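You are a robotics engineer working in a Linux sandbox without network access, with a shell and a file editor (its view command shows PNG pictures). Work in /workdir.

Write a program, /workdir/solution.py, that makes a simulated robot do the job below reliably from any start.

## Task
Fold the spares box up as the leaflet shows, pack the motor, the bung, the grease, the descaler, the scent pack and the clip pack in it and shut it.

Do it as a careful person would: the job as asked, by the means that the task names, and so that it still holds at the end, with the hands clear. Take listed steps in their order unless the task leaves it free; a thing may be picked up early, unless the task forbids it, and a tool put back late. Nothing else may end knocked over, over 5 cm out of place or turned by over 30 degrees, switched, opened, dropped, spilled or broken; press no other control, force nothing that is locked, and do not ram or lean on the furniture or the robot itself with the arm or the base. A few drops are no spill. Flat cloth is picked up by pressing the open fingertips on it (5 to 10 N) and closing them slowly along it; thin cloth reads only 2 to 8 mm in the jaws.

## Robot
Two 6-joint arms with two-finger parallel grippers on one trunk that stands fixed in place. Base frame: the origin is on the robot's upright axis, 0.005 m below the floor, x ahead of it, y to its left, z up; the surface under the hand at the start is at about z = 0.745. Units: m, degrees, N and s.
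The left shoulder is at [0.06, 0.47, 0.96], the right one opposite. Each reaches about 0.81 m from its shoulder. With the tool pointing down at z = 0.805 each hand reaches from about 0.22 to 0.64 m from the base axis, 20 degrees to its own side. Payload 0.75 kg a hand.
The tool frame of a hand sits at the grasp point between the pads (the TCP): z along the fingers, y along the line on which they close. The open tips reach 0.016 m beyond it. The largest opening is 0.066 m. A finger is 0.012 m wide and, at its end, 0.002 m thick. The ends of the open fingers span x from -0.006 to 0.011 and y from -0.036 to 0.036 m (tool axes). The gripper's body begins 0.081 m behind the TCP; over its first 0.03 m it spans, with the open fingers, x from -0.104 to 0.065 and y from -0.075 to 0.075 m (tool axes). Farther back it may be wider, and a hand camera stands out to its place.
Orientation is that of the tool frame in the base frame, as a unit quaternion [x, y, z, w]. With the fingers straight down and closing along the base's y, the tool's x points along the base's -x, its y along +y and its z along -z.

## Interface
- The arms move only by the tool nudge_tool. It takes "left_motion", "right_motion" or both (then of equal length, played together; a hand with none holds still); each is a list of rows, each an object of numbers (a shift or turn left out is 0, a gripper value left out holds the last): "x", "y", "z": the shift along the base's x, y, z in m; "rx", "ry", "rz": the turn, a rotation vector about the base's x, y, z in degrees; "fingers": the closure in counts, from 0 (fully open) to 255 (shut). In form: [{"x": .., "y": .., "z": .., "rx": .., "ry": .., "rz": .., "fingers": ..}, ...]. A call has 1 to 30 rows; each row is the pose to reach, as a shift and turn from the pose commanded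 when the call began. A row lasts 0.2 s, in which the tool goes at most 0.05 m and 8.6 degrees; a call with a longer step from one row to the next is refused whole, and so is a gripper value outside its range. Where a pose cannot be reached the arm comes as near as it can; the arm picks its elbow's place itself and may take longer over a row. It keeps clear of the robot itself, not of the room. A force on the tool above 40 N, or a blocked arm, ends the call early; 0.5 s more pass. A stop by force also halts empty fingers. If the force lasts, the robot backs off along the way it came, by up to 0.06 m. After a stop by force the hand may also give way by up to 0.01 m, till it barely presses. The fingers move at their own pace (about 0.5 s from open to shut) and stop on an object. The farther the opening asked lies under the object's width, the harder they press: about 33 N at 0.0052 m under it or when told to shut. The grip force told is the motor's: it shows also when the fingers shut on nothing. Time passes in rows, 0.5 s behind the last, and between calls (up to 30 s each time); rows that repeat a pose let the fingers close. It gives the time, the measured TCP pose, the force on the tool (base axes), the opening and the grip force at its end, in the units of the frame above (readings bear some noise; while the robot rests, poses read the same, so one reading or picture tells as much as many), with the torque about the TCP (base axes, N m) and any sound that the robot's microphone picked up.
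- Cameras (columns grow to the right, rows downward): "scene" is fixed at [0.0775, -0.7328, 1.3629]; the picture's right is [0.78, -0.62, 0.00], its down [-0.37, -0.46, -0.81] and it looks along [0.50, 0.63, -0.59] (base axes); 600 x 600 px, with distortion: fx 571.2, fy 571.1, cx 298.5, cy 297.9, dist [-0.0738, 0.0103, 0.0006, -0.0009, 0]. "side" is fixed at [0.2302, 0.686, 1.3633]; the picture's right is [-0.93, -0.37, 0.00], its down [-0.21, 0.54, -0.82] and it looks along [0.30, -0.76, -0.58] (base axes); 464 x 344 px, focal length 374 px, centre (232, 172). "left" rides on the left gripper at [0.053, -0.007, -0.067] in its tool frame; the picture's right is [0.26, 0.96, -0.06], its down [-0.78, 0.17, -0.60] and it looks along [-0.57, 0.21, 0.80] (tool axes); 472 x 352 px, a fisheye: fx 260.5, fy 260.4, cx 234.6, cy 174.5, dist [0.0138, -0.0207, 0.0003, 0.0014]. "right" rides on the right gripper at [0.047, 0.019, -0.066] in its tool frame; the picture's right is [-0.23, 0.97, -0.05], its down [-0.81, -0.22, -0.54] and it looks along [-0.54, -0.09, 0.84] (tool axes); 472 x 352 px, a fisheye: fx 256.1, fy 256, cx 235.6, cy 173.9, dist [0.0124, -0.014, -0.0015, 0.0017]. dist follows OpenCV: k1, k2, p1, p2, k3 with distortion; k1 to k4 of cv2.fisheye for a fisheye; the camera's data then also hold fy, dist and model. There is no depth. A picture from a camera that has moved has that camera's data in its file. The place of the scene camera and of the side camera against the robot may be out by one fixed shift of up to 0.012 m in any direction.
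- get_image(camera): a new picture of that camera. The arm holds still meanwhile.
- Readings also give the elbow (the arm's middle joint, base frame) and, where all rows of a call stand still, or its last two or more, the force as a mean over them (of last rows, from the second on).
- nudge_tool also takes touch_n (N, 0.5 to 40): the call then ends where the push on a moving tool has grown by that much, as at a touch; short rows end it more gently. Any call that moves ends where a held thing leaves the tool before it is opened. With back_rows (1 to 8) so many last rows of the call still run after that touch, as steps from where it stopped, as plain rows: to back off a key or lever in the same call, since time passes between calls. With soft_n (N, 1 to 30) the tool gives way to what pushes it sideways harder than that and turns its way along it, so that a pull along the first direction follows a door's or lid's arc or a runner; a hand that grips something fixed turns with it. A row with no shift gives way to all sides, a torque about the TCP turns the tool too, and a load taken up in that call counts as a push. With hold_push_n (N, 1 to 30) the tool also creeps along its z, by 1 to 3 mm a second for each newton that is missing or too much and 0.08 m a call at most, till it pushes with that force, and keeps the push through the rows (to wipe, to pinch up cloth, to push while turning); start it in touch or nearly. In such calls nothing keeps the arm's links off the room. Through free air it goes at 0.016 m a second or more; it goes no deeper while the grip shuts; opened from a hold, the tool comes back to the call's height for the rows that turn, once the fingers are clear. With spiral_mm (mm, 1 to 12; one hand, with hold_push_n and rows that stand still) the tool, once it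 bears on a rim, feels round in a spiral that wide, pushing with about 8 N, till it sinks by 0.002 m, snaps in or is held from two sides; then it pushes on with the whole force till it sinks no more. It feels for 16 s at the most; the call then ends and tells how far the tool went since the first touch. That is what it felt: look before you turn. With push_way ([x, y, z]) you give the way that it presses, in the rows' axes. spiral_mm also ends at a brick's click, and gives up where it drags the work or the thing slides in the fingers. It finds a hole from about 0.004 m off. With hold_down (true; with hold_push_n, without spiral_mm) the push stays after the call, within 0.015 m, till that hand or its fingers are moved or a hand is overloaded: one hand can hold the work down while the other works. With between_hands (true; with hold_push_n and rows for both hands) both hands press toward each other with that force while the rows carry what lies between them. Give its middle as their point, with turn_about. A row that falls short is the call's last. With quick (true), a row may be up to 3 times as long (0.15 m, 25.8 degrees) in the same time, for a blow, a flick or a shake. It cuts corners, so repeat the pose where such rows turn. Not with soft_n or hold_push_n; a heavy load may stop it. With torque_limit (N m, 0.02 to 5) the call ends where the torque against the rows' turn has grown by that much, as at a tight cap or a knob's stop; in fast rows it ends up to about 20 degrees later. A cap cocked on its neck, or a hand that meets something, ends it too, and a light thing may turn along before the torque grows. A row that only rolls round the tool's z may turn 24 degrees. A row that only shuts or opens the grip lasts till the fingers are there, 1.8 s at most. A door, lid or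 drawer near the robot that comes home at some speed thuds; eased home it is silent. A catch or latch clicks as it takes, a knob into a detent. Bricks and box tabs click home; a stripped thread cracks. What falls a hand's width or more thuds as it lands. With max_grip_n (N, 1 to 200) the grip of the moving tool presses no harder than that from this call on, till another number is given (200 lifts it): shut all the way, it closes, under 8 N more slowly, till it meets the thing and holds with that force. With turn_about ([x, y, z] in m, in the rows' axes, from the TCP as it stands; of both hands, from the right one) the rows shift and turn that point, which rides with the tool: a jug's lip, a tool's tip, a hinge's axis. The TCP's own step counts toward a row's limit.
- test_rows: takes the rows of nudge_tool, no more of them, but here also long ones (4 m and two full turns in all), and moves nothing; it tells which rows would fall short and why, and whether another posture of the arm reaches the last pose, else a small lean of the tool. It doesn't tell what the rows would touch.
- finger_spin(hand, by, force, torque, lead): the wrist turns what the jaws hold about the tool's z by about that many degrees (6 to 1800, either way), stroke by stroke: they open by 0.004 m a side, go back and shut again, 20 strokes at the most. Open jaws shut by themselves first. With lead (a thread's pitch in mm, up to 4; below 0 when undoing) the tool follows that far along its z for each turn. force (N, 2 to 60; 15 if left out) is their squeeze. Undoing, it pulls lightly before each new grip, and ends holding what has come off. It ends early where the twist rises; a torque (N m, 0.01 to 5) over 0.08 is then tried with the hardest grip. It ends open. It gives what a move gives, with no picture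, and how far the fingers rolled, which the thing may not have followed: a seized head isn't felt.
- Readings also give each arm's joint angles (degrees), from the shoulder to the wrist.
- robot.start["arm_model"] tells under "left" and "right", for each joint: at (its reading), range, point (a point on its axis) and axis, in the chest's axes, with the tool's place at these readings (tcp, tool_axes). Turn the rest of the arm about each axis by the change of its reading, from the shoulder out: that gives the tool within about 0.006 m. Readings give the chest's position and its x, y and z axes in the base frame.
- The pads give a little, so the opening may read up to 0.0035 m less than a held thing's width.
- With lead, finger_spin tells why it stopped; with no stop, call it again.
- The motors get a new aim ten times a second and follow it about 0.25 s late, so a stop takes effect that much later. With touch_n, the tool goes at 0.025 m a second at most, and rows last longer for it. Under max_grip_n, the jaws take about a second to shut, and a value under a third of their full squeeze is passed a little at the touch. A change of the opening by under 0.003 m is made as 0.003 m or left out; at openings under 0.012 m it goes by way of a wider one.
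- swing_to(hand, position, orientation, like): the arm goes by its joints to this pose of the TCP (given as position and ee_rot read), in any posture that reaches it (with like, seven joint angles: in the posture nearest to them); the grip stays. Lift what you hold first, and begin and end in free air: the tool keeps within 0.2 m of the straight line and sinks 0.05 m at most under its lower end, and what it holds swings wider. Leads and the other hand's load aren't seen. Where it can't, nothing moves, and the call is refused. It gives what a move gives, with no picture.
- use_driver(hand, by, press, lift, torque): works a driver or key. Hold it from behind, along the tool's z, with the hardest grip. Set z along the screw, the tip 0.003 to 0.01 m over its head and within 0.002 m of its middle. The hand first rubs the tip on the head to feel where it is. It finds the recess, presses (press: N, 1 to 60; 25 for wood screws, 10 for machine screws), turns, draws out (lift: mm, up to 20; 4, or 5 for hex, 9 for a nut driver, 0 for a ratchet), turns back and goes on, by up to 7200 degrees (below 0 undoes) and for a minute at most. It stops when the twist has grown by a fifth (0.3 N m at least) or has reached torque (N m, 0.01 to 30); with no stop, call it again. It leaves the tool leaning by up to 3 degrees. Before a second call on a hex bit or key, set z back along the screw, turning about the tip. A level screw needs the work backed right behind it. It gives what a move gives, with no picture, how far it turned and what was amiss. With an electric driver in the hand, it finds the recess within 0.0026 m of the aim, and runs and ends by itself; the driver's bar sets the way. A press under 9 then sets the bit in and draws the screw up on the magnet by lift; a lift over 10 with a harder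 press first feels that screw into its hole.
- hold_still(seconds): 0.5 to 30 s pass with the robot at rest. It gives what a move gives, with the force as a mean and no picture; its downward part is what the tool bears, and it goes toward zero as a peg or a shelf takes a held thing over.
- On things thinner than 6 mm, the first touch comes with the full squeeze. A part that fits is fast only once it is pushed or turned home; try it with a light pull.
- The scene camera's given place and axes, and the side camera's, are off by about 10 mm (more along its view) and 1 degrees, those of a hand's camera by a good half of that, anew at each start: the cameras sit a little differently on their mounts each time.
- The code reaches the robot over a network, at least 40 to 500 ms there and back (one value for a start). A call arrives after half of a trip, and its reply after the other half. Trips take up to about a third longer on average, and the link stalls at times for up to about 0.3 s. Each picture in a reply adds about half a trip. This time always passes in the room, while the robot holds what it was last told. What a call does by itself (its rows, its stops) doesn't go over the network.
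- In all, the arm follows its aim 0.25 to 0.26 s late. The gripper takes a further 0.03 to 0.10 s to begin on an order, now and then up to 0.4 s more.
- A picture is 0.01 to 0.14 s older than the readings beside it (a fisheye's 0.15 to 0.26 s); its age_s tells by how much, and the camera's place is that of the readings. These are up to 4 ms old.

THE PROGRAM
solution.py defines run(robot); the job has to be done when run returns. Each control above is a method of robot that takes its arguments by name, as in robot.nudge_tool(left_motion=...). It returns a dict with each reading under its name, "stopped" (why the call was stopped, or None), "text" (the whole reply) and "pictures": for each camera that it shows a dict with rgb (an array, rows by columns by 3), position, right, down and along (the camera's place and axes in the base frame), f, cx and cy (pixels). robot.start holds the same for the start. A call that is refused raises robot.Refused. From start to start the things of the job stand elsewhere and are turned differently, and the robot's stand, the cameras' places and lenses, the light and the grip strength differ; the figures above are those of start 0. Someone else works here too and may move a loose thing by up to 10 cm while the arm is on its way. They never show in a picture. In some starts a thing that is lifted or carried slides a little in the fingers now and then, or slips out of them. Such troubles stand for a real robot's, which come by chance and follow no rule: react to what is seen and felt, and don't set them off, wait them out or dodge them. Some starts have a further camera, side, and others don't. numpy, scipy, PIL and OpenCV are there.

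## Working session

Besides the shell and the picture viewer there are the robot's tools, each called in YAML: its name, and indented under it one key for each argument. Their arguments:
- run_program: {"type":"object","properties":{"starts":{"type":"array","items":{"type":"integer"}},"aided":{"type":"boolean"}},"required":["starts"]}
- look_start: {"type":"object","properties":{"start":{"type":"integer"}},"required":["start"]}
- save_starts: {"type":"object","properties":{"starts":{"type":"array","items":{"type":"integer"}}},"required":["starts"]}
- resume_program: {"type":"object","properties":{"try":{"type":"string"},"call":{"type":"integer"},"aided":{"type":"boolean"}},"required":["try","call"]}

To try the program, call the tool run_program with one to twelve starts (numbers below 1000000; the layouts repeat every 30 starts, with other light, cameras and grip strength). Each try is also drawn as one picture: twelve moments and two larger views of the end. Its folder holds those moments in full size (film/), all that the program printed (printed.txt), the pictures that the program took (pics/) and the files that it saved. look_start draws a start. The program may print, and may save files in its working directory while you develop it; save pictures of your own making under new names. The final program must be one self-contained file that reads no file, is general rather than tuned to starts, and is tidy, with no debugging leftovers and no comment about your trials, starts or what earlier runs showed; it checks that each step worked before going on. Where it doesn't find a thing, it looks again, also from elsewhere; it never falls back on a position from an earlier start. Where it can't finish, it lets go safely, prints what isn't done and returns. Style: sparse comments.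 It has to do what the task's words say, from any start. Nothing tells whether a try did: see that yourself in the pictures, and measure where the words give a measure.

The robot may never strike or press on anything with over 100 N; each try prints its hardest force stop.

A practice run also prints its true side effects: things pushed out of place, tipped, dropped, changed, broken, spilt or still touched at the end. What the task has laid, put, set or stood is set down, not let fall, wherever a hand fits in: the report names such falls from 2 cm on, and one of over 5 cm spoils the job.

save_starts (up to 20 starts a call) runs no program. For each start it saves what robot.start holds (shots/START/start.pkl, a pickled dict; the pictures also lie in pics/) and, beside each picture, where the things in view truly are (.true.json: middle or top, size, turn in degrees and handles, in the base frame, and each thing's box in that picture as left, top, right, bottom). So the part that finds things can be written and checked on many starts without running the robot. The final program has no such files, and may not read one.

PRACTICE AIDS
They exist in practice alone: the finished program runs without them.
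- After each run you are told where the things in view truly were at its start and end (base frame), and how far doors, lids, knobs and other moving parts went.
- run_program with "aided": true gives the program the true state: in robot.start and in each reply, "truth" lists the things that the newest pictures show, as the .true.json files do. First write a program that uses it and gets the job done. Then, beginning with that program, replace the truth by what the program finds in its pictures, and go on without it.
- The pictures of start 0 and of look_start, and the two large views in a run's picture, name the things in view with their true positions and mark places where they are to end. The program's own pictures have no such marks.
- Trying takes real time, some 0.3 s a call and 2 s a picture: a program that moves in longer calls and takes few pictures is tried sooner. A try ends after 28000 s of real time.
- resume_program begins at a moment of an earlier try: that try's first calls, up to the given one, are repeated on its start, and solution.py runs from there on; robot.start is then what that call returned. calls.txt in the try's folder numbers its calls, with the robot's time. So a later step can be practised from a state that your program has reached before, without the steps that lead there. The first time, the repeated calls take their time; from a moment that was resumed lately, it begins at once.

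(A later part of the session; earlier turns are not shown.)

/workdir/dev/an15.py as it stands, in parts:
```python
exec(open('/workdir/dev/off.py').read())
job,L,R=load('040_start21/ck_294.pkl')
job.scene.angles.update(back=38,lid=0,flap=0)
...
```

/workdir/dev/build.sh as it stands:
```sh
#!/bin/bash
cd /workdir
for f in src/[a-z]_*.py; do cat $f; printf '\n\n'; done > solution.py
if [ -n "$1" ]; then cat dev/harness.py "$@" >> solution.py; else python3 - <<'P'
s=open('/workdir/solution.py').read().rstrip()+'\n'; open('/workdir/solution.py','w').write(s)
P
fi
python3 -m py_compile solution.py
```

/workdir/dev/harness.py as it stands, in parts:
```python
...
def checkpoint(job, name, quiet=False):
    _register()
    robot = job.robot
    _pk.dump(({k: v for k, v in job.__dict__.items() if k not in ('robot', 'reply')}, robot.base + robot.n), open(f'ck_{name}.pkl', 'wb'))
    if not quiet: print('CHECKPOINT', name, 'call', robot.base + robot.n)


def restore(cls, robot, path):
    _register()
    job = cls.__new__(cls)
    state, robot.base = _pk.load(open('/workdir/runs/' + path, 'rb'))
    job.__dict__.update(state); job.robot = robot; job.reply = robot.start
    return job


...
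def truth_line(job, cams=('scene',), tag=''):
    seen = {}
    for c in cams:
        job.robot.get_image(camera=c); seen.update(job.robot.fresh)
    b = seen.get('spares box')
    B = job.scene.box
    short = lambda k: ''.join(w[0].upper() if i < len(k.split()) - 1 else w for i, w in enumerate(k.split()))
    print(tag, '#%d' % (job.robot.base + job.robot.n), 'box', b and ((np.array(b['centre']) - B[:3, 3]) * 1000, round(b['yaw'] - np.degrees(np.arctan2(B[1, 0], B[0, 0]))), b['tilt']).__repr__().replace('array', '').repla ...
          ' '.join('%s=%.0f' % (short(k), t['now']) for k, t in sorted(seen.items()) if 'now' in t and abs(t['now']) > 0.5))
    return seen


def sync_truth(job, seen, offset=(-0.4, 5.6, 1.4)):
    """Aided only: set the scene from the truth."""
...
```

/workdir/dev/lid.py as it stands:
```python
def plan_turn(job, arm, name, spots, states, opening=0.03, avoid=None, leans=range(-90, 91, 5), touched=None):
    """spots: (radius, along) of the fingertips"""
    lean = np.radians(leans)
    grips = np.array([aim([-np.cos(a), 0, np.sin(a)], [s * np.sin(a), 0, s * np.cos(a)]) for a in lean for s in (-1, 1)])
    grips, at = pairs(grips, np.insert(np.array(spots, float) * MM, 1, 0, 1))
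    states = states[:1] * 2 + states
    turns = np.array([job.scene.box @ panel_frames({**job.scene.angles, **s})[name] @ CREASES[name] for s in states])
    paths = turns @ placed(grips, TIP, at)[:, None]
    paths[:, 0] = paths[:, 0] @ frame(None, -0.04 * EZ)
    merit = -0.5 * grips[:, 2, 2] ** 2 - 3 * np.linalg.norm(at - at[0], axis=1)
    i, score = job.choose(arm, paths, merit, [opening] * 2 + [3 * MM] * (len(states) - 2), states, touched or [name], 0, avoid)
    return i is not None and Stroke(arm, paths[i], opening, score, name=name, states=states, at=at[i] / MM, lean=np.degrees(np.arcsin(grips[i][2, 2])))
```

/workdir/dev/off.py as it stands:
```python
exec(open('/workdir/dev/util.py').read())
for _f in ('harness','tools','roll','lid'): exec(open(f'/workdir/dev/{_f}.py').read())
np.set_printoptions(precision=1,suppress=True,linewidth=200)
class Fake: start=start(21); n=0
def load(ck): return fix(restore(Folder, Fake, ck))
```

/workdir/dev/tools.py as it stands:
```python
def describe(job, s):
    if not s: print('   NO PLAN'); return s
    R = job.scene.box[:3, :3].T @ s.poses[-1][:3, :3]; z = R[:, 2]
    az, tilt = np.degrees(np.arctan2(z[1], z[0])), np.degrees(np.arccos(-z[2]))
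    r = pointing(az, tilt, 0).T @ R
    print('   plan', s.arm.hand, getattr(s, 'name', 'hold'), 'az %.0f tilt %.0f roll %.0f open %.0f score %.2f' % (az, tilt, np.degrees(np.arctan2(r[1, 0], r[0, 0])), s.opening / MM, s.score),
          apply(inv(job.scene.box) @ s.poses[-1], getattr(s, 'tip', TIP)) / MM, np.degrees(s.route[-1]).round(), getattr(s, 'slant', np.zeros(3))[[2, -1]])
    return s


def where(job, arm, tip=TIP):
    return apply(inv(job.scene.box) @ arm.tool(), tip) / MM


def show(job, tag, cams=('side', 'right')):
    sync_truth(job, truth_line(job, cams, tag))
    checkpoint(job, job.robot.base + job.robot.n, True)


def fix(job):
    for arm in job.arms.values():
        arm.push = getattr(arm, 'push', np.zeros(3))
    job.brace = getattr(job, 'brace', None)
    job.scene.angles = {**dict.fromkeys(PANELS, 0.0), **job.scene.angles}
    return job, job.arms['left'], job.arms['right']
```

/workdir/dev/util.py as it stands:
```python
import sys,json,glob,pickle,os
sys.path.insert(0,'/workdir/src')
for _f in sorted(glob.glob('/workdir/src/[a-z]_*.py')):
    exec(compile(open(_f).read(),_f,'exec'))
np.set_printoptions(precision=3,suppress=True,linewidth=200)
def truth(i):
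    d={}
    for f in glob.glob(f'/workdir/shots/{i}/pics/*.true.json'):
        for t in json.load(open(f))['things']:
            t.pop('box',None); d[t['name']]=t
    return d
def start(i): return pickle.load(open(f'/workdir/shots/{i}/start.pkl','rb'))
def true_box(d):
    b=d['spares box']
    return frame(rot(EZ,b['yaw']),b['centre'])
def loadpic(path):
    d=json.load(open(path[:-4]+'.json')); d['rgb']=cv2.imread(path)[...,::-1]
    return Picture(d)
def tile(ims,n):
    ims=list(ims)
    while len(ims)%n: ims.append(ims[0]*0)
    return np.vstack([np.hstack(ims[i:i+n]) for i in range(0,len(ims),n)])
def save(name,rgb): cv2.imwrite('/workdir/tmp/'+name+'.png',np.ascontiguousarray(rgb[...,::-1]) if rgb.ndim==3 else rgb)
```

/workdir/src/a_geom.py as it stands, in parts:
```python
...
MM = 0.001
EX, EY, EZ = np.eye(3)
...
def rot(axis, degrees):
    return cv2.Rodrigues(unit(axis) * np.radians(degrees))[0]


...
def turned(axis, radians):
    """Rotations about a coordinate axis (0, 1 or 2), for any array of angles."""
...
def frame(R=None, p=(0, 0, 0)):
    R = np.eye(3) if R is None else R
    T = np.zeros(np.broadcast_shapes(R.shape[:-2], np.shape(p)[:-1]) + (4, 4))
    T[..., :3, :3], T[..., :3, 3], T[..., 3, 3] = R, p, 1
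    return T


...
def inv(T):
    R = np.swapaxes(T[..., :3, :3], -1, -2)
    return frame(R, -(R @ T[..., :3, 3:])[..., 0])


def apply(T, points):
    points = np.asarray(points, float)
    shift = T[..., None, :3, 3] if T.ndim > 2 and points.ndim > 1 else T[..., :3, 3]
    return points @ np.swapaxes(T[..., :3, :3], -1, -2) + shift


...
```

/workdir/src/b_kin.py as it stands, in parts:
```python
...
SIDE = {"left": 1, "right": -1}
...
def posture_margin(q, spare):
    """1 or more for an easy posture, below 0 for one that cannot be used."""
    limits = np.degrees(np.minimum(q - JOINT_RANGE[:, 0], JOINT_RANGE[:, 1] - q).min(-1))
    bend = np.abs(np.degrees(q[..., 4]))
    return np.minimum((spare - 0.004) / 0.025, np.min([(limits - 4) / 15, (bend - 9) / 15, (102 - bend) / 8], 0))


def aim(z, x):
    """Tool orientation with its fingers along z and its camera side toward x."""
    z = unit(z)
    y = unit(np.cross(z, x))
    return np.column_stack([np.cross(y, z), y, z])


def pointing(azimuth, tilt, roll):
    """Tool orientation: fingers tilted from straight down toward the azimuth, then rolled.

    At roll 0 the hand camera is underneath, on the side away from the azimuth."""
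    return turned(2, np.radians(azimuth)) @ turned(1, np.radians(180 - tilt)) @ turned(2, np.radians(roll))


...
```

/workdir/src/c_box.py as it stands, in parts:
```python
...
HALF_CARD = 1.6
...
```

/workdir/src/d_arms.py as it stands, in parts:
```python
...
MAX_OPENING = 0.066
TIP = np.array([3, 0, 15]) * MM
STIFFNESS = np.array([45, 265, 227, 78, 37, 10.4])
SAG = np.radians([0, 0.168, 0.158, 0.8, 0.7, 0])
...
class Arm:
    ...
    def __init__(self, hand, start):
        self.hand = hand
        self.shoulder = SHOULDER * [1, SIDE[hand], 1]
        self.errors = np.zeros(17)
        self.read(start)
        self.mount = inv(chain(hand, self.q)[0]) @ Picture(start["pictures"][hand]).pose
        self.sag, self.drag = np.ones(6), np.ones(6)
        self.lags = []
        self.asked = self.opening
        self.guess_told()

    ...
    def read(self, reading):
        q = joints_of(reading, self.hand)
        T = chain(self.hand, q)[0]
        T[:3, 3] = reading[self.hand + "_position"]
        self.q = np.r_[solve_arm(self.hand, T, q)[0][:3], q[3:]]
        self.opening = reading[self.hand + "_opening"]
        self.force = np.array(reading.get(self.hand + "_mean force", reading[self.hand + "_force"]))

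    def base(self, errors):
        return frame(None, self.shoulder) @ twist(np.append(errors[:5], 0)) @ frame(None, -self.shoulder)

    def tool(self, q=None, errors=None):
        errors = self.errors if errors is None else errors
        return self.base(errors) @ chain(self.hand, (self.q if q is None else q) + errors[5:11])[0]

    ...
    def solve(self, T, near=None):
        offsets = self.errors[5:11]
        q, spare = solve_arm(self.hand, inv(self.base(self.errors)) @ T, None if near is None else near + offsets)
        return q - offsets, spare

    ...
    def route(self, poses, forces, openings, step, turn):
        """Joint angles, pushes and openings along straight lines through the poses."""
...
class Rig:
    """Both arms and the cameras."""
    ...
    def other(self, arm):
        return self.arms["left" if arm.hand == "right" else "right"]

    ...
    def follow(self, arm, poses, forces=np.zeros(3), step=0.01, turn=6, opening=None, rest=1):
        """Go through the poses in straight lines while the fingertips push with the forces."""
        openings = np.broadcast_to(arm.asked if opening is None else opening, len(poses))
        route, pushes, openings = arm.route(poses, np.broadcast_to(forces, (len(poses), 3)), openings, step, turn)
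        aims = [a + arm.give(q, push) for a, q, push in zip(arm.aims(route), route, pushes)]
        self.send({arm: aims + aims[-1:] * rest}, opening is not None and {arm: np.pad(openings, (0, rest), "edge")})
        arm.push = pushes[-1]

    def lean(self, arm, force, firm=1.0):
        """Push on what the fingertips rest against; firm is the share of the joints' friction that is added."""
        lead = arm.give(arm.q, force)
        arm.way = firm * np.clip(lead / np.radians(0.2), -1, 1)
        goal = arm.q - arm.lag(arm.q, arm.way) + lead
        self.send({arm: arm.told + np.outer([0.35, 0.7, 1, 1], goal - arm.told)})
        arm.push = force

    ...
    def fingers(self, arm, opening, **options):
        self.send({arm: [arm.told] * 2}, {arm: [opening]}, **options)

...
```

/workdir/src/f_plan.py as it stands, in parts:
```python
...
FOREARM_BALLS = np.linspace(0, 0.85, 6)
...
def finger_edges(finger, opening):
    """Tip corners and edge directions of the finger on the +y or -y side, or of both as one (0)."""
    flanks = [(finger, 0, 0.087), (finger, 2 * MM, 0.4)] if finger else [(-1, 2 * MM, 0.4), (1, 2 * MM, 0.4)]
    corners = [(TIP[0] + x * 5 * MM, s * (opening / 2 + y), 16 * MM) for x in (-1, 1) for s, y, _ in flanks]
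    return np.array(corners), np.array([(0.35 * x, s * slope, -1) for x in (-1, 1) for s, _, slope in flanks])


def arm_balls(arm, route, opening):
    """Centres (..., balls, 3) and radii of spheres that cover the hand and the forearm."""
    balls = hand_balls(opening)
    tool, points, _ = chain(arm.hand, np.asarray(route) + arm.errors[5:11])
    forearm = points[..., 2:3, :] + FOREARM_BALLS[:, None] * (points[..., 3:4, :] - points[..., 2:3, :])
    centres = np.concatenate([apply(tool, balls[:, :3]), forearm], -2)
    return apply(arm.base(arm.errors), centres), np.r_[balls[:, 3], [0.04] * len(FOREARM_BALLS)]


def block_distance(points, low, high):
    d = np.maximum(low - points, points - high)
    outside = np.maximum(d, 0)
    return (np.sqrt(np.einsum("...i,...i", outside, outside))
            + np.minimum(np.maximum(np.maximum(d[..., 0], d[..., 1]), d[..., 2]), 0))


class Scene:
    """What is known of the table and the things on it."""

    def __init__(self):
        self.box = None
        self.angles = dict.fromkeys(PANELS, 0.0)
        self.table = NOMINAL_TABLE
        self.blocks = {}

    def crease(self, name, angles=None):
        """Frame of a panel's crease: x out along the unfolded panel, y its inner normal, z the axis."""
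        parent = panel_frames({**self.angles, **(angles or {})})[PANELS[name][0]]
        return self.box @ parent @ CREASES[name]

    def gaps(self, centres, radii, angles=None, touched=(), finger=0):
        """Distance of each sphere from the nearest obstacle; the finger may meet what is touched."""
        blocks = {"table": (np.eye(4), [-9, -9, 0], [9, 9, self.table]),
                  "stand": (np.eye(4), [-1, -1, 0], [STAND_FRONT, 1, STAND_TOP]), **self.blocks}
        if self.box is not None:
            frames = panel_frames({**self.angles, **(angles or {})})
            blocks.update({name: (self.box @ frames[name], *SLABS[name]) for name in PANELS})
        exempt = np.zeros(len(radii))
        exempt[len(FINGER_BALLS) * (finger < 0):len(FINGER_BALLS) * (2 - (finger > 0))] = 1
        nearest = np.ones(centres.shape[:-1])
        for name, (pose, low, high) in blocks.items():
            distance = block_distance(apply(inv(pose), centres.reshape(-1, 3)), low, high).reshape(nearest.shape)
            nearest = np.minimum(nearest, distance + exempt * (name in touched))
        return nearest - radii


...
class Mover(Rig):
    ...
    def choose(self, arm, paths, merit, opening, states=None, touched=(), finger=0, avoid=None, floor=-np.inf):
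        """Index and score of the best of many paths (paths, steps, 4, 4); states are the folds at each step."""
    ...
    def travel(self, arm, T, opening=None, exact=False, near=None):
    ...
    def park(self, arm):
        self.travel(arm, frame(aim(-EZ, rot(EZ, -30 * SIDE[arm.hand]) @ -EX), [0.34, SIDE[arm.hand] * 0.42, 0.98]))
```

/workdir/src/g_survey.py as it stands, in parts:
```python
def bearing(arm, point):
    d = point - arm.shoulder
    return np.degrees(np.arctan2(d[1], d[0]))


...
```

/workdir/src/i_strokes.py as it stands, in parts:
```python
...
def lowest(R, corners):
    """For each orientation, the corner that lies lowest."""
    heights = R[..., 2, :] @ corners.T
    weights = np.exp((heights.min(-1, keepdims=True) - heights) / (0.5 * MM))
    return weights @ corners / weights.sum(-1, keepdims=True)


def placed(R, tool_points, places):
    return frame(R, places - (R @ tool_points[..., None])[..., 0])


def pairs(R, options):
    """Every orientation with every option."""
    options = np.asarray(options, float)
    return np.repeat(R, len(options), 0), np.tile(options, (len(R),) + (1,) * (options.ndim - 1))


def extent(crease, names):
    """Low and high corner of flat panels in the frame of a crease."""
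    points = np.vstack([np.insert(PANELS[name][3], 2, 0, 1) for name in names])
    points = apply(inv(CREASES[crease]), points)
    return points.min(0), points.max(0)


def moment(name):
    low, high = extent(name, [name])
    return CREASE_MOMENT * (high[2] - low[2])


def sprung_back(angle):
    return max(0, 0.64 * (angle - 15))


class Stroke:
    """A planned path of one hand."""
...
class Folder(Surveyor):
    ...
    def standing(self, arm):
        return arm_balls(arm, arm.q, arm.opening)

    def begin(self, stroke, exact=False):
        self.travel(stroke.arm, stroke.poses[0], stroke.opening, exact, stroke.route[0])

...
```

View /workdir/tmp/a.png

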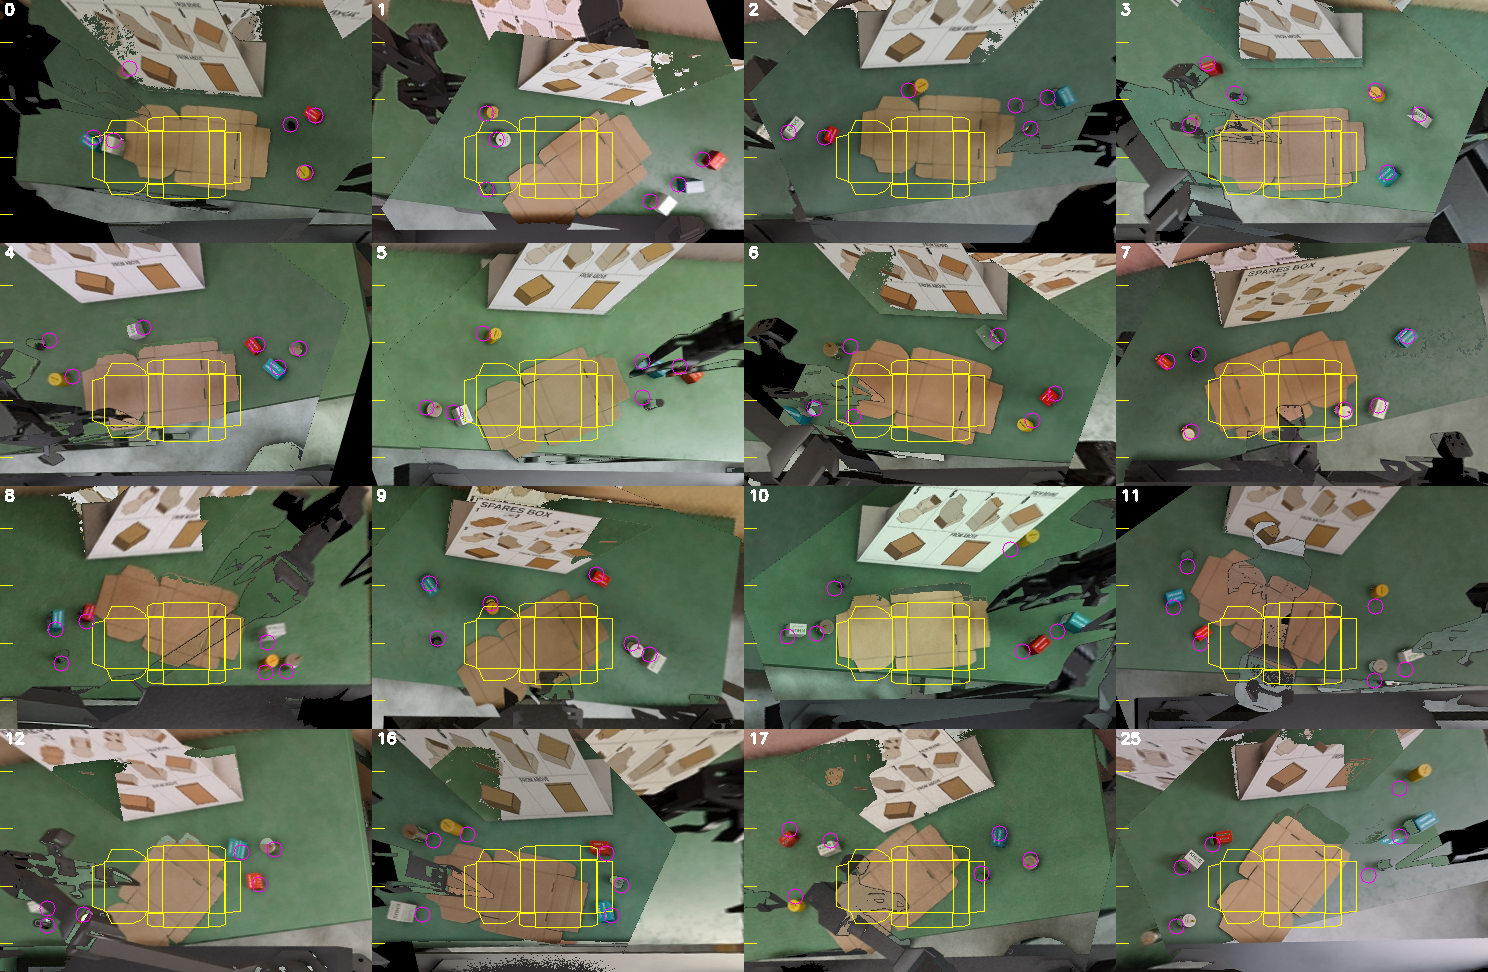

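```bash
cd /workdir; python3 - <<'P'
import re
s=open('src/f_plan.py').read()
s=s.replace('''    centres = np.concatenate([apply(tool, balls[:, :3]), forearm], -2)
    return apply(arm.base(arm.errors), centres), np.r_[balls[:, 3], [0.04] * len(FOREARM_BALLS)]
''','''    centres = np.concatenate([apply(tool, balls[:, :3]), forearm, apply(tool, arm.load[:, :3])], -2)
    return apply(arm.base(arm.errors), centres), np.r_[balls[:, 3], [0.04] * len(FOREARM_BALLS), arm.load[:, 3]]
''')
s=s.replace('''def block_distance(points, low, high):
    d = np.maximum(low - points, points - high)
''','''def block_distance(points, low, high, rounded=False):
    d = np.maximum(low - points, points - high)
    if rounded:
        d[..., 0], d[..., 1] = np.hypot(points[..., 0], points[..., 1]) - high[0], -1
''')
s=s.replace('''        for name, (pose, low, high) in blocks.items():
            distance = block_distance(apply(inv(pose), centres.reshape(-1, 3)), low, high).reshape(nearest.shape)
''','''        blocks.update({thing: thing.block() for thing in self.things})
        for name, (pose, *shape) in blocks.items():
            distance = block_distance(apply(inv(pose), centres.reshape(-1, 3)), *shape).reshape(nearest.shape)
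''')
s=s.replace('''        self.blocks = {}
''','''        self.blocks = {}
        self.things = []
''')
s=s.replace('''class Scene:''','''class Thing:
    """A block or a disc that stands on the origin of its pose."""

    def __init__(self, name, pose, size, rounded):
        self.name, self.pose, self.size, self.rounded = name, pose, np.array(size), rounded
        self.cell = None

    def block(self):
        return self.pose, self.size * [-0.5, -0.5, 0], self.size * [0.5, 0.5, 1], self.rounded

    def balls(self):
        radius = self.size.min() / 2
        return np.array([(*(self.size / 2 - radius) * [x, y, 0] + EZ * radius, radius)
                         for x in (-1, 0, 1) for y in (-1, 1)])


class Scene:''')
open('src/f_plan.py','w').write(s)
s=open('src/d_arms.py').read()
s=s.replace('''        self.lags = []
''','''        self.lags = []
        self.load = NO_LOAD
''').replace('''STIFFNESS =''','''NO_LOAD = np.zeros((0, 4))
STIFFNESS =''')
open('src/d_arms.py','w').write(s)
s=open('dev/tools.py').read()
s=s.replace('''    job.brace =''','''        arm.load = getattr(arm, 'load', NO_LOAD)
    job.scene.things = getattr(job.scene, 'things', [])
    job.brace =''')
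s+='''

def true_things(job, seen, offset=(-0.4, 5.6, 1.4)):
    for k, t in seen.items():
        if k in ('motor', 'bung', 'grease', 'descaler', 'scent pack', 'clip pack'):
            p = np.array(t['centre']) - np.array(offset) * MM; p[2] = max(job.scene.table, p[2] - t['size'][2] / 2)
            old = [x for x in job.scene.things if x.name == k]
            if old: old[0].pose = frame(rot(EZ, t['yaw'] - 0.7), p)
            else: job.scene.things.append(Thing(k, frame(rot(EZ, t['yaw'] - 0.7), p), t['size'], k in ('motor', 'bung', 'grease')))
'''
open('dev/tools.py','w').write(s)
P
cat > src/k_pack.py <<'P'
CELLS = [(x * MM, y * MM) for x in (0, -51, 51) for y in (-27, 40)]
PAD = np.array([3, 0, 9]) * MM
GENTLE_GRIP = 10


class Packer(Folder):
    """Picks the loose things up and sets them down."""

    def grips(self, arm, thing):
        """Tool poses in the thing's frame with which the arm can take it."""
        yaws = np.arange(0, 360, 15) if thing.rounded else [0, 180] + [90, 270] * bool(thing.size[0] < 0.05)
        R = pointing(*np.transpose([(yaw, tilt, roll) for yaw in yaws for tilt in range(0, 66, 8) for roll in (0, 180)]))
        R = np.concatenate([R @ turned(0, np.radians(lean)) for lean in (0, -8, 8)])
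        grips = placed(R, PAD, EZ * max(thing.size[2] - 9 * MM, 11 * MM))
        return grips[posture_margin(*arm.solve(thing.pose @ grips)) > 0]

    def plan_carry(self, arm, thing, places, merits):
        """A grip on the thing and the best of the places to set it down."""
        grips = self.grips(arm, thing)
        g, k = np.indices((len(grips), len(places))).reshape(2, -1)
        wide, ajar = min(MAX_OPENING, thing.size[1] + 0.024), thing.size[1] + 3 * MM
        take, leave = thing.pose @ grips[g], np.array(places)[k] @ grips[g]
        paths = np.stack([take @ frame(None, -0.045 * EZ), take, leave, frame(None, 0.06 * EZ) @ leave], 1)
        merit = np.array(merits)[k] - 0.5 * (1 + take[:, 2, 2]) - 4 * abs(take[:, 2, 1])
        self.scene.things.remove(thing)
        i, score = self.choose(arm, paths, merit, [wide, wide, ajar, ajar], None, ("table", "bottom"), 0,
                               self.standing(self.other(arm)))
        self.scene.things.append(thing)
        return i is not None and Stroke(arm, paths[i], wide, score, thing=thing, place=k[i], grip=grips[g[i]])

    def carry(self, stroke):
        arm, thing = stroke.arm, stroke.thing
        _, take, leave, above = stroke.poses
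        self.begin(stroke, exact=True)
        self.follow(arm, [take])
        self.fingers(arm, 0, max_grip_n=GENTLE_GRIP)
        self.scene.things.remove(thing)
        arm.load = thing.balls()
        arm.load[:, :3] = apply(inv(stroke.grip), arm.load[:, :3])
        self.follow(arm, [frame(None, 0.035 * EZ) @ take], step=0.015)
        print("holding", thing.name, arm.opening / MM, thing.size / MM)
        self.travel(arm, above, exact=True, near=stroke.route[-1])
        self.follow(arm, [frame(None, 0.01 * EZ) @ leave, frame(None, 0.004 * EZ) @ leave, leave], step=0.014)
        self.fingers(arm, min(MAX_OPENING, arm.opening + 7 * MM))
        arm.load, thing.pose = NO_LOAD, leave @ inv(stroke.grip)
        self.scene.things.append(thing)
        self.follow(arm, [above], step=0.015)

    def plan_packing(self, thing):
        free = [cell for cell in CELLS if cell not in [t.cell for t in self.scene.things]]
        options = [(cell, yaw) for cell in free for yaw in range(0, 360, 15 if thing.rounded else 180)]
        places = [self.scene.box @ frame(rot(EZ, yaw), [*cell, HALF_CARD * MM]) for cell, yaw in options]
        merits = [-0.6 * bool(cell[0]) for cell, _ in options]
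        strokes = [s for s in (self.plan_carry(arm, thing, places, merits) for arm in self.arms.values()) if s]
        best = max(strokes, key=lambda s: s.score, default=None)
        if best:
            best.cell = options[best.place][0]
        return best
P
sed -i 's/restore(Folder/restore(Packer/' dev/off.py
cat > dev/an16.py <<'P'
exec(open('/workdir/dev/off.py').read())
import time
for i in map(int,sys.argv[1:]):
    job,L,R=load('040_start21/ck_294.pkl')
    job.scene.angles.update(back=38,lid=0,flap=0)
    for a in (L,R): a.q=a.solve(frame(aim(-EZ, rot(EZ, -30 * SIDE[a.hand]) @ -EX), [0.34, SIDE[a.hand] * 0.42, 0.98]))[0]
    true_things(job,truth(i))
    for t in job.scene.things: t.pose[2,3]=job.scene.table
    out=[];t0=time.time()
    for t in sorted(job.scene.things,key=lambda t:t.size[2]):
        s=job.plan_packing(t)
        if s: t.cell=s.cell; t.pose=s.poses[2]@inv(s.grip)
        out.append('%s %s'%(t.name[:2], s and '%s%d t%.0f %.1f'%(s.arm.hand[0],CELLS.index(s.cell),np.degrees(np.arccos(-s.grip[2,2])),s.score)))
    print(i,' | '.join(out),round(time.time()-t0))
P
python3 dev/an16.py 21 0 3 10 20 25 23 1
```

```text
21 cl r0 t8 -0.0 | bu l1 t8 -0.0 | gr r2 t0 -0.8 | de l5 t25 -1.3 | sc None | mo l4 t32 -0.7 2
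0 cl r0 t8 -0.0 | bu r1 t24 -0.1 | gr r2 t0 -0.8 | de l5 t24 -1.2 | sc None | mo l4 t40 -2.4 2
3 cl None | gr r1 t24 -0.1 | bu l0 t40 -0.3 | de r2 t0 -0.7 | sc r4 t16 -0.9 | mo l5 t40 -1.4 1
10 cl r0 t8 -0.1 | de r2 t0 -0.6 | bu l1 t8 -0.0 | gr r5 t40 -1.9 | sc l3 t11 -1.3 | mo l4 t24 -0.9 1
20 cl r0 t41 -1.9 | bu r1 t24 -0.1 | de l4 t41 -1.8 | gr r2 t0 -0.6 | sc l5 t16 -0.7 | mo l3 t25 -2.8 1
25 cl l1 t8 -0.5 | bu r0 t8 -0.0 | de r2 t0 -0.6 | gr r4 t40 -1.7 | sc l5 t24 -0.8 | mo l3 t8 -1.4 1
23 cl None | de r0 t8 -0.2 | bu r1 t24 -0.1 | gr l5 t24 -1.0 | sc None | mo r2 t0 -0.6 2
1 cl r0 t8 -0.0 | de r2 t8 -0.6 | bu l1 t32 -0.3 | gr l5 t24 -1.7 | sc r4 t24 -0.9 | mo None 2
```

```bash
cd /workdir; python3 - <<'P'
s=open('src/k_pack.py').read()
a=s.index('    def grips(');b=s.index('        g, k = np.indices')
s=s[:a]+'''    def grips(self, arm, thing, rough):
        """Tool poses in the thing's frame with which the arm can take it, and their merits."""
        yaws = np.arange(0, 360, 15)
        if not thing.rounded:
            yaws = np.add.outer([0, 180], [0, -12, 12, -24, 24] if rough else [0]).ravel()
            yaws = np.r_[yaws, [90, 270] * bool(thing.size[0] < (0.057 if rough else 0.05))]
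        R = pointing(*np.transpose([(yaw, tilt, roll) for yaw in yaws for tilt in range(0, 66, 8) for roll in (0, 180)]))
        R = np.concatenate([R @ turned(0, np.radians(lean)) for lean in [0, -8, 8] + [-16, 16, -24, 24] * rough])
        grips = placed(R, PAD, EZ * max(thing.size[2] - 9 * MM, 11 * MM))
        grips = grips[posture_margin(*arm.solve(thing.pose @ grips)) > 0]
        askew = 0 if thing.rounded else np.minimum(2, 3 * abs(grips[:, 0, 1]))
        return grips, -0.5 * (1 + grips[:, 2, 2]) - 4 * abs(grips[:, 2, 1]) - askew

    def plan_carry(self, arm, thing, places, merits, rough=False):
        """A grip on the thing and the best of the places to set it down."""
        grips, quality = self.grips(arm, thing, rough)
'''+s[b:]
s=s.replace("- 0.5 * (1 + take[:, 2, 2]) - 4 * abs(take[:, 2, 1])","+ quality[g]")
s=s.replace("wide, ajar = min(MAX_OPENING, thing.size[1] + 0.024), thing.size[1] + 3 * MM","wide, ajar = MAX_OPENING, thing.size[1] + 3 * MM")
s+='''
    def plan_staging(self, thing):
        """Bring a thing to a free place in easy reach."""
        arm = self.arms["left" if thing.pose[1, 3] > 0 else "right"]
        spots = np.array([(x, SIDE[arm.hand] * y, self.scene.table) for x in np.arange(0.36, 0.6, 0.02)
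                          for y in np.arange(0.24, 0.56, 0.02)])
        room = self.scene.gaps(spots + EZ * 0.01, np.zeros(len(spots)), ignored=("table", thing))
        merits = 20 * np.minimum(room, 0.08) - 3 * abs(np.linalg.norm((spots - arm.shoulder)[:, :2], axis=1) - 0.45)
        spot = spots[np.argmax(merits - np.linalg.norm(spots - thing.pose[:3, 3], axis=1))]
        turns = np.arange(0, 360, 15)
        places = frame(turned(2, np.radians(bearing(arm, spot) + turns)), spot)
        return self.plan_carry(arm, thing, places, -abs(np.sin(np.radians(turns))), rough=not thing.rounded)
'''
open('src/k_pack.py','w').write(s)
s=open('src/f_plan.py').read()
s=s.replace("touched=(), finger=0):\n        \"\"\"Distance","touched=(), finger=0, ignored=()):\n        \"\"\"Distance")
s=s.replace("exempt * (name in touched))","exempt * (name in touched) + (name in ignored))")
open('src/f_plan.py','w').write(s)
P
cat > dev/e19.py <<'P'
def experiment(robot):
    job, L, R = fix(restore(Packer, robot, '040_start21/ck_294.pkl'))
    job.scene.angles.update(back=38, lid=0, flap=0)
    def see(tag): 
        seen = truth_line(job, ('scene', 'side'), tag); sync_truth(job, seen); true_things(job, seen)
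        job.scene.angles.update(back=38, lid=0, flap=0)
        checkpoint(job, job.robot.base + job.robot.n, True)
    see('start')
    job.follow(R, [R.tool()]); job.fingers(R, 0.03); job.follow(R, [frame(None, EZ * 0.06) @ R.tool()])
    job.follow(L, [frame(None, EY * 0.04) @ L.tool()])
    job.park(R); job.park(L)
    see('parked')
    for t in sorted(job.scene.things, key=lambda t: t.size[2]):
        s = job.plan_packing(t)
        if not s or s.score < -1.6:
            s = describe(job, job.plan_staging(t)); job.carry(s); job.park(s.arm); see('staged'); s = job.plan_packing(t)
        describe(job, s); job.carry(s); t.cell = s.cell; job.park(s.arm)
        see(t.name); P = inv(job.scene.box) @ t.pose
        print('   at', P[:3, 3] / MM, np.array(t.cell) / MM, round(np.degrees(np.arctan2(P[1, 0], P[0, 0]))))
P
dev/build.sh dev/tools.py dev/roll.py dev/lid.py dev/e19.py
```

```text
(no output)
```

resume_program:
  try: "040_start21"
  call: 294
  aided: true

```text
start 21: the program ran to its end; ended at 1082 s after 130 calls; force stops 0; side effects: none; picture: runs/042_start21/film.png
truly, at the start (base frame, m): spares box middle [0.398, 0.012, 0.747], turned -2.0 degrees; motor middle [0.555, 0.48, 0.76], turned 17.0 degrees; spares box inside top [0.398, 0.013, 0.748], turned -2.0 degrees; bung middle [0.4, 0.423, 0.756], turned 64.0 degrees; grease middle [0.532, -0.232, 0.756], turned 166.0 degrees; descaler middle [0.581, 0.314, 0.757], turned 69.0 degrees; scent pack middle [0.711, -0.208, 0.758], turned 161.0 degrees; clip pack middle [0.424, -0.312, 0.754], turned -153.0 degrees; spares box wall top middle [0.392, -0.124, 0.747], turned to -0.0 degrees (shut 90.0, open 0.0); spares box front wall middle [0.393, -0.096, 0.747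], turned to -0.0 degrees (shut 90.0, open 0.0); spares box left front ear middle [0.277, -0.091, 0.747], turned to -0.0 degrees (shut 90.0, open 0.0); spares box inner wall middle [0.391, -0.153, 0.747], turned to -0.0 degrees (shut 90.0, open 0.0); spares box left side middle [0.28, 0.016, 0.747], turned to -0.0 degrees (shut 90.0, open 0.0); spares box left back ear middle [0.285, 0.123, 0.747], turned to 0.0 degrees (shut 90.0, open 0.0); spares box left lid wing middle [0.299, 0.228, 0.747], turned to 0.0 degrees (shut 90.0, open 0.0); spares box right front ear middle [0.51, -0.1, 0.747], turned to -0.0 degrees (shut 90.0, open 0.0)
truly, at the end (base frame, m): spares box middle [0.404, 0.013, 0.747], turned -1.0 degrees; motor middle [0.353, 0.057, 0.763], turned -136.0 degrees; spares box inside top [0.404, 0.015, 0.748], turned -1.0 degrees; bung middle [0.411, 0.052, 0.759], turned 19.0 degrees; grease middle [0.351, -0.013, 0.759], turned -168.0 degrees; descaler middle [0.46, 0.054, 0.763], turned -178.0 degrees; scent pack middle [0.458, -0.015, 0.77], turned -1.0 degrees; clip pack middle [0.406, -0.011, 0.757], turned -1.0 degrees; spares box lid flap middle [0.41, 0.279, 0.876], turned to 1.3 degrees (shut 90.0, open 0.0); spares box left lid wing middle [0.301, 0.204, 0.822], turned to 0.0 degrees (shut 90.0, open 0.0); spares box lid middle [0.408, 0.199, 0.82], turned to -0.4 degrees (shut 90.0, open 0.0); spares box right lid wing middle [0.515, 0.2, 0.822], turned to 0.1 degrees (shut 90.0, open 0.0); spares box back wall middle [0.406, 0.116, 0.762], turned to 35.3 degrees (shut 90.0, open 0.0); spares box left back ear middle [0.342, 0.092, 0.773], turned to 91.4 degrees (shut 90.0, open 0.0); spares box wall top middle [0.402, -0.065, 0.798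], turned to 88.5 degrees (shut 90.0, open 0.0); spares box left front ear middle [0.34, -0.064, 0.773], turned to 89.6 degrees (shut 90.0, open 0.0)
truly, parts that move: spares box wall top turns from 90 (shut) to 0 (open) degrees: -0 at the start, -0 to 89.6 on the way, 88.5 at the end; spares box front wall turns from 90 (shut) to 0 (open) degrees: -0 at the start, -0 to 89.5 on the way, 89.4 at the end; spares box left front ear turns from 90 (shut) to 0 (open) degrees: -0 at the start, -0 to 89.6 on the way, 89.6 at the end; spares box inner wall turns from 90 (shut) to 0 (open) degrees: -0 at the start, -0 to 90.9 on the way, 90.7 at the end; spares box left side turns from 90 (shut) to 0 (open) degrees: -0 at the start, -0 to 89.2 on the way, 89.2 at the end; spares box left back ear turns from 90 (shut) to 0 (open) degrees: 0 at the start, 0 to 91.5 on the way, 91.4 at the end; spares box left lid wing turns from 90 (shut) to 0 (open) degrees: 0 at the start, 0 to 0 on the way, 0 at the end; spares box right front ear turns from 90 (shut) to 0 (open) degrees: -0 at the start, -0 to -0 on the way, -0 at the end
start #296 box (([-0.4,5.6,1.4]),1,0) Fwall=90 Iwall=91 LFear=90 Lside=89 Lflap=1 Rside=89 Wtop=90
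parked #304 box (([1.6,7.6,1.4]),1,0) Bwall=36 LBear=92 LFear=90 Lflap=1 Wtop=88
   plan right hold az 0 tilt 8 roll 180 open 66 score -0.06 [  0.8 -27.   66.7] [  55.   48.   59.   -5.   67. -121.] [0. 0.]
holding clip pack 36.0 [53. 37. 17.]
clip pack #321 box (([-0.4,5.6,1.4]),1,0) Bwall=36 LBear=92 LFear=90 Lflap=1 Wtop=88
   at [  2.8 -25.9   1.5] [  0. -27.] 0
   plan left hold az -60 tilt 8 roll 0 open 66 score -0.01 [ 0.4 39.3 68.7] [-50.  42.  71.   2.  61.  15.] [0. 0.]
holding bung 35.3 [38. 38. 22.]
bung #339 box (([-0.4,5.6,1.4]),1,0) Bwall=36 LBear=92 LFear=90 Lflap=1 Wtop=88
   at [ 3.8 40.1  1. ] [ 0. 40.] 20
   plan right hold az -0 tilt 0 roll 180 open 66 score -0.76 [-51.  -27.   68.6] [  57.   45.   64.    2.   69. -122.] [0. 0.]
holding grease 41.4 [44. 44. 22.]
grease #356 box (([-1.4,3.6,1.4]),1,0) Bwall=35 LBear=91 LFear=90 Lflap=1 Wtop=88
   at [-51.2 -28.5   1. ] [-51. -27.] -167
   plan left hold az 19 tilt 25 roll -163 open 66 score -1.49 [53.4 40.8 70.2] [-56.  49.  61.  30.  66. 117.] [0. 0.]
holding descaler 42.8 [66. 42. 23.]
descaler #374 box (([-0.4,5.6,1.4]),1,0) Bwall=35 LBear=91 LFear=90 Lflap=1 Wtop=88
   at [55.8 42.7  4.5] [51. 40.] -177
   plan right hold az 48 tilt 48 roll 0 open 66 score -2.59 [  87.7 -301.7   71.4] [ 11.  21. 128. -67. -29.  40.] [0. 0.]
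holding scent pack 34.9 [55. 34. 26.]
staged #391 box (([-0.4,5.6,1.4]),1,0) Bwall=35 LBear=91 LFear=90 Lflap=1 Wtop=88
   plan right hold az -0 tilt 24 roll 180 open 66 score -0.74 [ 53.4 -27.   73.1] [  56.   48.   61.  -21.   57. -113.] [0. 0.]
holding scent pack 33.099999999999994 [55. 34. 26.]
scent pack #406 box (([-0.4,5.6,1.4]),1,0) Bwall=35 LBear=91 LFear=90 Lflap=1 Wtop=88
   at [ 55.8 -26.4  10. ] [ 51. -27.] 0
   plan left hold az -180 tilt 8 roll -90 open 66 score -1.22 [-51.8  40.   76.7] [-53.  44.  65.  -3.  77.  44.] [0. 0.]
holding motor 46.1 [46. 46. 30.]
motor #424 box (([-0.4,5.6,1.4]),1,0) Bwall=35 LBear=91 LFear=90 Lflap=1 Wtop=88
   at [-52.3  42.5   1. ] [-51.  40.] -135
real time 217
```

```bash
cd /workdir; python3 - <<'P'
import cv2,glob,numpy as np
fs=sorted(glob.glob('runs/042_start21/pics/*_scene.png'))[-1], sorted(glob.glob('runs/042_start21/pics/*_side.png'))[-1]
a=cv2.resize(cv2.imread(fs[0])[200:400,210:410],None,fx=2.5,fy=2.5,interpolation=cv2.INTER_CUBIC)
b=cv2.imread(fs[1]); b=cv2.resize(b[90:250,130:330],(625,500),interpolation=cv2.INTER_CUBIC)
cv2.imwrite('tmp/a.png',np.hstack([a,b]))
P
```

```text
(no output)
```

View /workdir/tmp/a.png

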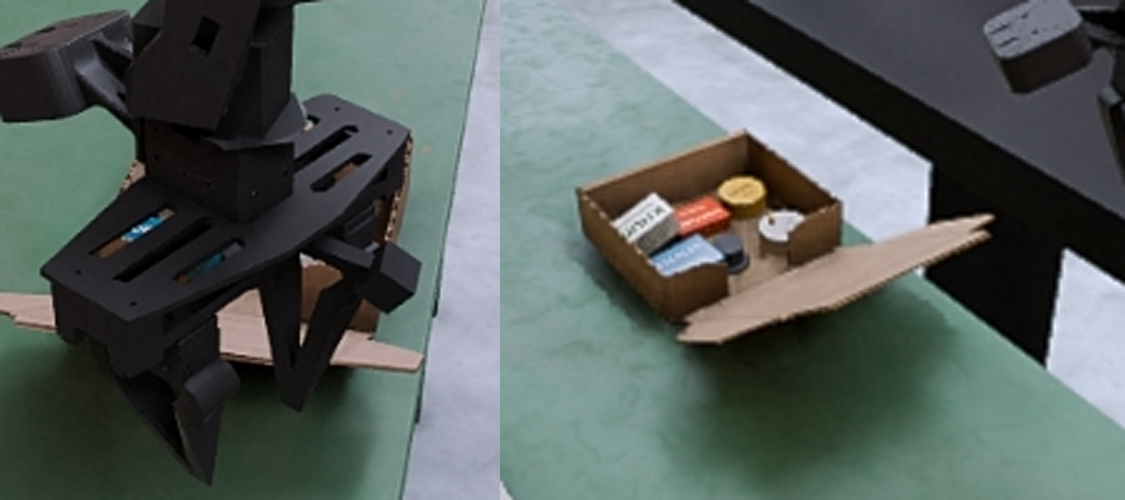

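```bash
cd /workdir; sed -i 's/for yaw in range(0, 360, 15 if thing.rounded else 180)\]/for yaw in range(-90, 270, 15 if thing.rounded else 180)]/' src/k_pack.py
cat > src/l_lid.py <<'P'
LID = ["back", "lid", "flap", ("wing", 1), ("wing", -1)]


def leaning(leans):
    """Tool orientations in a panel's frame with the jaws on its faces, leaning along its crease."""
    return np.array([aim([-np.cos(a), 0, np.sin(a)], [s * np.sin(a), 0, s * np.cos(a)])
                     for a in np.radians(leans) for s in (-1, 1)])


class Closer(Packer):
    """Bends the lid's wings and flap and shuts the lid."""

    def plan_turn(self, arm, name, spots, angle):
        """The jaws take a flap of the raised lid at a spot (radius, place along the crease) and turn it."""
        start, back = self.scene.angles[name], self.scene.angles["back"]
        grips, at = pairs(leaning(range(-85, 86, 5)), np.insert(np.array(spots, float) * MM, 1, 0, 1))
        best = None
        for short, sink in ((s, k) for s in (0, 10, 20, 30) for k in (0, 0.5, 0.9)):
            states = [{name: start + t * (angle - short - start), "back": back * (1 - sink * t * t)}
                      for t in (0, *np.linspace(0, 1, 7))]
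            turns = np.array([self.scene.crease(name, s) @ frame(rot(EZ, s[name])) for s in states])
            paths = turns @ placed(grips, TIP, at)[:, None]
            paths[:, 0] = paths[:, 0] @ frame(None, -0.04 * EZ)
            merit = -0.5 * grips[:, 2, 2] ** 2 - 3 * np.linalg.norm(at - at[0], axis=1) - short / 25 - sink / 10
            i, score = self.choose(arm, paths, merit, [0.036] * 2 + [3 * MM] * 6, states, [name], 0,
                                   self.standing(self.other(arm)), best.score if best else -np.inf)
            if i is not None:
                best = Stroke(arm, paths[i], 0.036, score, name=name, states=states)
        return best

    def turn(self, stroke):
        arm, angles = stroke.arm, [state[stroke.name] for state in stroke.states]
        self.begin(stroke)
        self.follow(arm, stroke.poses[1:2])
        self.fingers(arm, 0, max_grip_n=200)
        self.follow(arm, stroke.poses[2:], turn=5, rest=6)
        self.probe("turned")
        rest = self.scene.angles[stroke.name] = sprung_back(angles[-1] - 8)
        last = int(np.argmin(abs(np.array(angles) - rest)))
        self.follow(arm, stroke.poses[-2:last - 1:-1])
        self.fingers(arm, 0.02)
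        self.follow(arm, [frame(None, EZ * 0.03) @ stroke.poses[last] @ frame(None, -0.04 * EZ)])

    def plan_crimp(self, arm, name, spots, angle):
        """One fingertip pins the lid to the table, and the other finger draws the flap over toward it."""
        rest, back = self.scene.angles[name], self.scene.angles["back"]
        length = extent(name, [name])[1][0]
        foot = max(-0.048, length * np.cos(np.radians(rest)) + 9 * MM - MAX_OPENING)
        radius = -foot * np.sin(np.radians(35)) + 1 * MM
        keys = [(back, rest, 90, foot, 0.055), (back, rest, 90, foot, 0), (back / 2, rest, 90, foot, 0),
                (0, rest, 90, foot, 0), (0, max(rest, 80), 102, foot, 0), (0, 100, 116, foot, 0), (0, 122, 125, foot, 0),
                (0, 142, 125, foot, 0)]
        places, openings, hands = [], [], [key[2] for key in keys]
        for _, bend, hand, x, y in keys:
            across, pin = -rot(EZ, hand)[:, 1], np.array([x, y + 2.5 * MM, 0])
            contact = rot(EZ, bend) @ [length if bend < hand else radius, -HALF_CARD * MM, 0]
            openings.append(MAX_OPENING if hand == 90 else min(MAX_OPENING, (contact - pin) @ across))
            places.append(pin + across * openings[-1] / 2)
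        for bend, hand, opening in ((0.5 * (142 + angle), 106, 0.024), (angle, 92, 0.034)):
            keys.append((0, bend))
            places.append(rot(EZ, bend) @ [radius + MM, -HALF_CARD * MM, 0] + rot(EZ, hand)[:, 1] * opening / 2)
            openings.append(opening)
            hands.append(hand)
        states = [{"back": key[0], name: key[1], "lid": self.scene.angles["lid"] * key[0] / back} for key in keys]
        turns = np.array([self.scene.crease(name, s) for s in states]) @ frame(turned(2, np.radians(hands)), places)
        grips, along = pairs(leaning(range(-50, 51, 5)), spots)
        paths = turns @ placed(grips, lowest(grips[:, [1, 2, 0]], finger_edges(0, 0)[0]), along[:, None] * EZ * MM)[:, None]
        i, score = self.choose(arm, paths, -grips[:, 2, 2] ** 2, openings, states, ("table", "lid", name), 0,
                               self.standing(self.other(arm)))
        return i is not None and Stroke(arm, paths[i], MAX_OPENING, score, name=name, states=states,
                                        openings=np.array(openings), radius=radius)

    def crimp(self, stroke):
        arm, poses, angle = stroke.arm, stroke.poses, stroke.states[-1][stroke.name]
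        self.begin(stroke)
        self.follow(arm, poses[1:4], np.outer([0, -0.5, -2], EZ), rest=0)
        self.lean(arm, -7 * EZ, 0.5)
        self.probe("pinned")
        self.follow(arm, poses[4:8], -7 * EZ, step=0.004, turn=3, opening=stroke.openings[4:8])
        self.probe("drawn")
        self.follow(arm, poses[8:], -EZ * moment(stroke.name) / stroke.radius, step=0.002, turn=3,
                    opening=stroke.openings[8:], rest=10)
        self.probe("flat")
        out = self.scene.crease(stroke.name)[:3, 0]
        self.follow(arm, [frame(None, EZ * 0.03 + out * 0.015) @ poses[-1], poses[2], poses[1], poses[0]],
                    opening=MAX_OPENING, step=0.015)
        self.scene.angles[stroke.name] = sprung_back(angle)
P
python3 - <<'P'
s=open('/workdir/src/i_strokes.py').read()
s=s.replace("return max(0, 0.64 * (angle - 15))","return float(np.clip(0.7 * (angle - 15), 0, 0.55 * angle))")
open('/workdir/src/i_strokes.py','w').write(s)
P
sed -i 's/restore(Packer/restore(Closer/' dev/off.py
cat > dev/an17.py <<'P'
exec(open('/workdir/dev/off.py').read())
job,L,R=load('042_start21/ck_424.pkl')
B0=job.scene.box.copy()
for dx,dy,yaw in ((0,0,0),(0,-.05,0),(0.04,0,0),(0,0,12),(0,0,-12),(0,0.05,0)):
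  job.scene.box=frame(None,[dx,dy,0])@B0@frame(rot(EZ,yaw)); o=[]
  job.scene.angles.update({'back':36,('wing',1):0,('wing',-1):0,'flap':0})
  for s in (1,-1):
    n=('wing',s); st=job.plan_turn(L,n,[(28,-s*y) for y in (250,230,205)],125)
    o+=[st and (round(st.score,1),[round(v) for v in st.states[-1].values()])]
    job.scene.angles[n]=sprung_back(st.states[-1][n]-8) if st else 50
    st=job.plan_crimp(L,n,[-s*225,-s*205,-s*245],166); o+=[st and (round(st.score,1),round(st.radius/MM))]
    job.scene.angles[n]=90
  st=job.plan_turn(L,'flap',[(28,0),(28,20),(28,-20)],135); o+=[st and (round(st.score,1),[round(v) for v in st.states[-1].values()])]
  print(dx,dy,yaw,str(o).replace('np.float64',''))
P
python3 dev/an17.py
```

```text
0 0 0 [((-1.1), [115, 36]), ((-0.8), 21), ((-1.3), [115, 36]), ((-0.0), 21), ((-0.2), [135, 4])]
0 -0.05 0 [((-1.1), [115, 36]), ((-1.2), 21), ((-1.5), [115, 18]), ((-0.1), 21), ((-0.3), [135, 4])]
0.04 0 0 [((-1.7), [105, 36]), ((-0.7), 19), ((-1.3), [115, 36]), ((-0.0), 21), ((-0.2), [135, 4])]
0 0 12 [((-0.6), [125, 36]), ((-0.8), 23), ((-2.6), [115, 18]), ((-0.1), 21), ((-0.3), [135, 4])]
0 0 -12 [((-3.5), [95, 36]), ((-0.9), 17), ((-0.6), [125, 36]), ((-0.0), 23), ((-0.2), [135, 18])]
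0 0.05 0 [((-1.1), [115, 36]), ((-0.7), 21), ((-1.2), [115, 36]), ((-0.0), 21), ((-0.2), [135, 4])]
```

```bash
cd /workdir; cat >> dev/tools.py <<'P'


def see(job, tag, cams=('scene', 'side'), sync=True):
    seen = truth_line(job, cams, tag)
    if sync: sync_truth(job, seen); true_things(job, seen)
    checkpoint(job, job.robot.base + job.robot.n, True)


Rig.probe = lambda job, tag: see(job, '  ' + tag + ' %.0f' % (job.arms['left'].opening / MM), ('left',), False)
P
sed -i "s/if 'now' in t and abs(t\['now'\]) > 0.5/if 'now' in t and abs(t['now']) > 0.5 and not (abs(t['now'] - 90) < 2.1 and 'lid' not in k and 'back wall' not in k and getattr(job, 'terse', 0))/" dev/harness.py
cat > dev/e20.py <<'P'
def experiment(robot):
    job, L, R = fix(restore(Closer, robot, '042_start21/ck_356.pkl')); job.terse = 1
    for t in sorted(job.scene.things, key=lambda t: t.size[2]):
        if t.cell: continue
        s = job.plan_packing(t)
        if not s or s.score < -1.6:
            s = describe(job, job.plan_staging(t)); job.carry(s); job.park(s.arm); see(job, 'staged'); s = job.plan_packing(t)
        describe(job, s); job.carry(s); t.cell = s.cell; job.park(s.arm)
    see(job, 'packed')
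    for s in (1, -1):
        n = ('wing', s)
        job.turn(describe(job, job.plan_turn(L, n, [(28, -s * y) for y in (250, 230, 205)], 125)))
        see(job, 'turned', ('left',))
        job.crimp(describe(job, job.plan_crimp(L, n, [-s * 225, -s * 205, -s * 245], 166)))
        see(job, 'crimped', ('left',))
    job.turn(describe(job, job.plan_turn(L, 'flap', [(28, 0), (28, 20), (28, -20)], 135)))
    see(job, 'turned', ('left', 'side'))
P
dev/build.sh dev/tools.py dev/roll.py dev/e20.py
```

```text
(no output)
```

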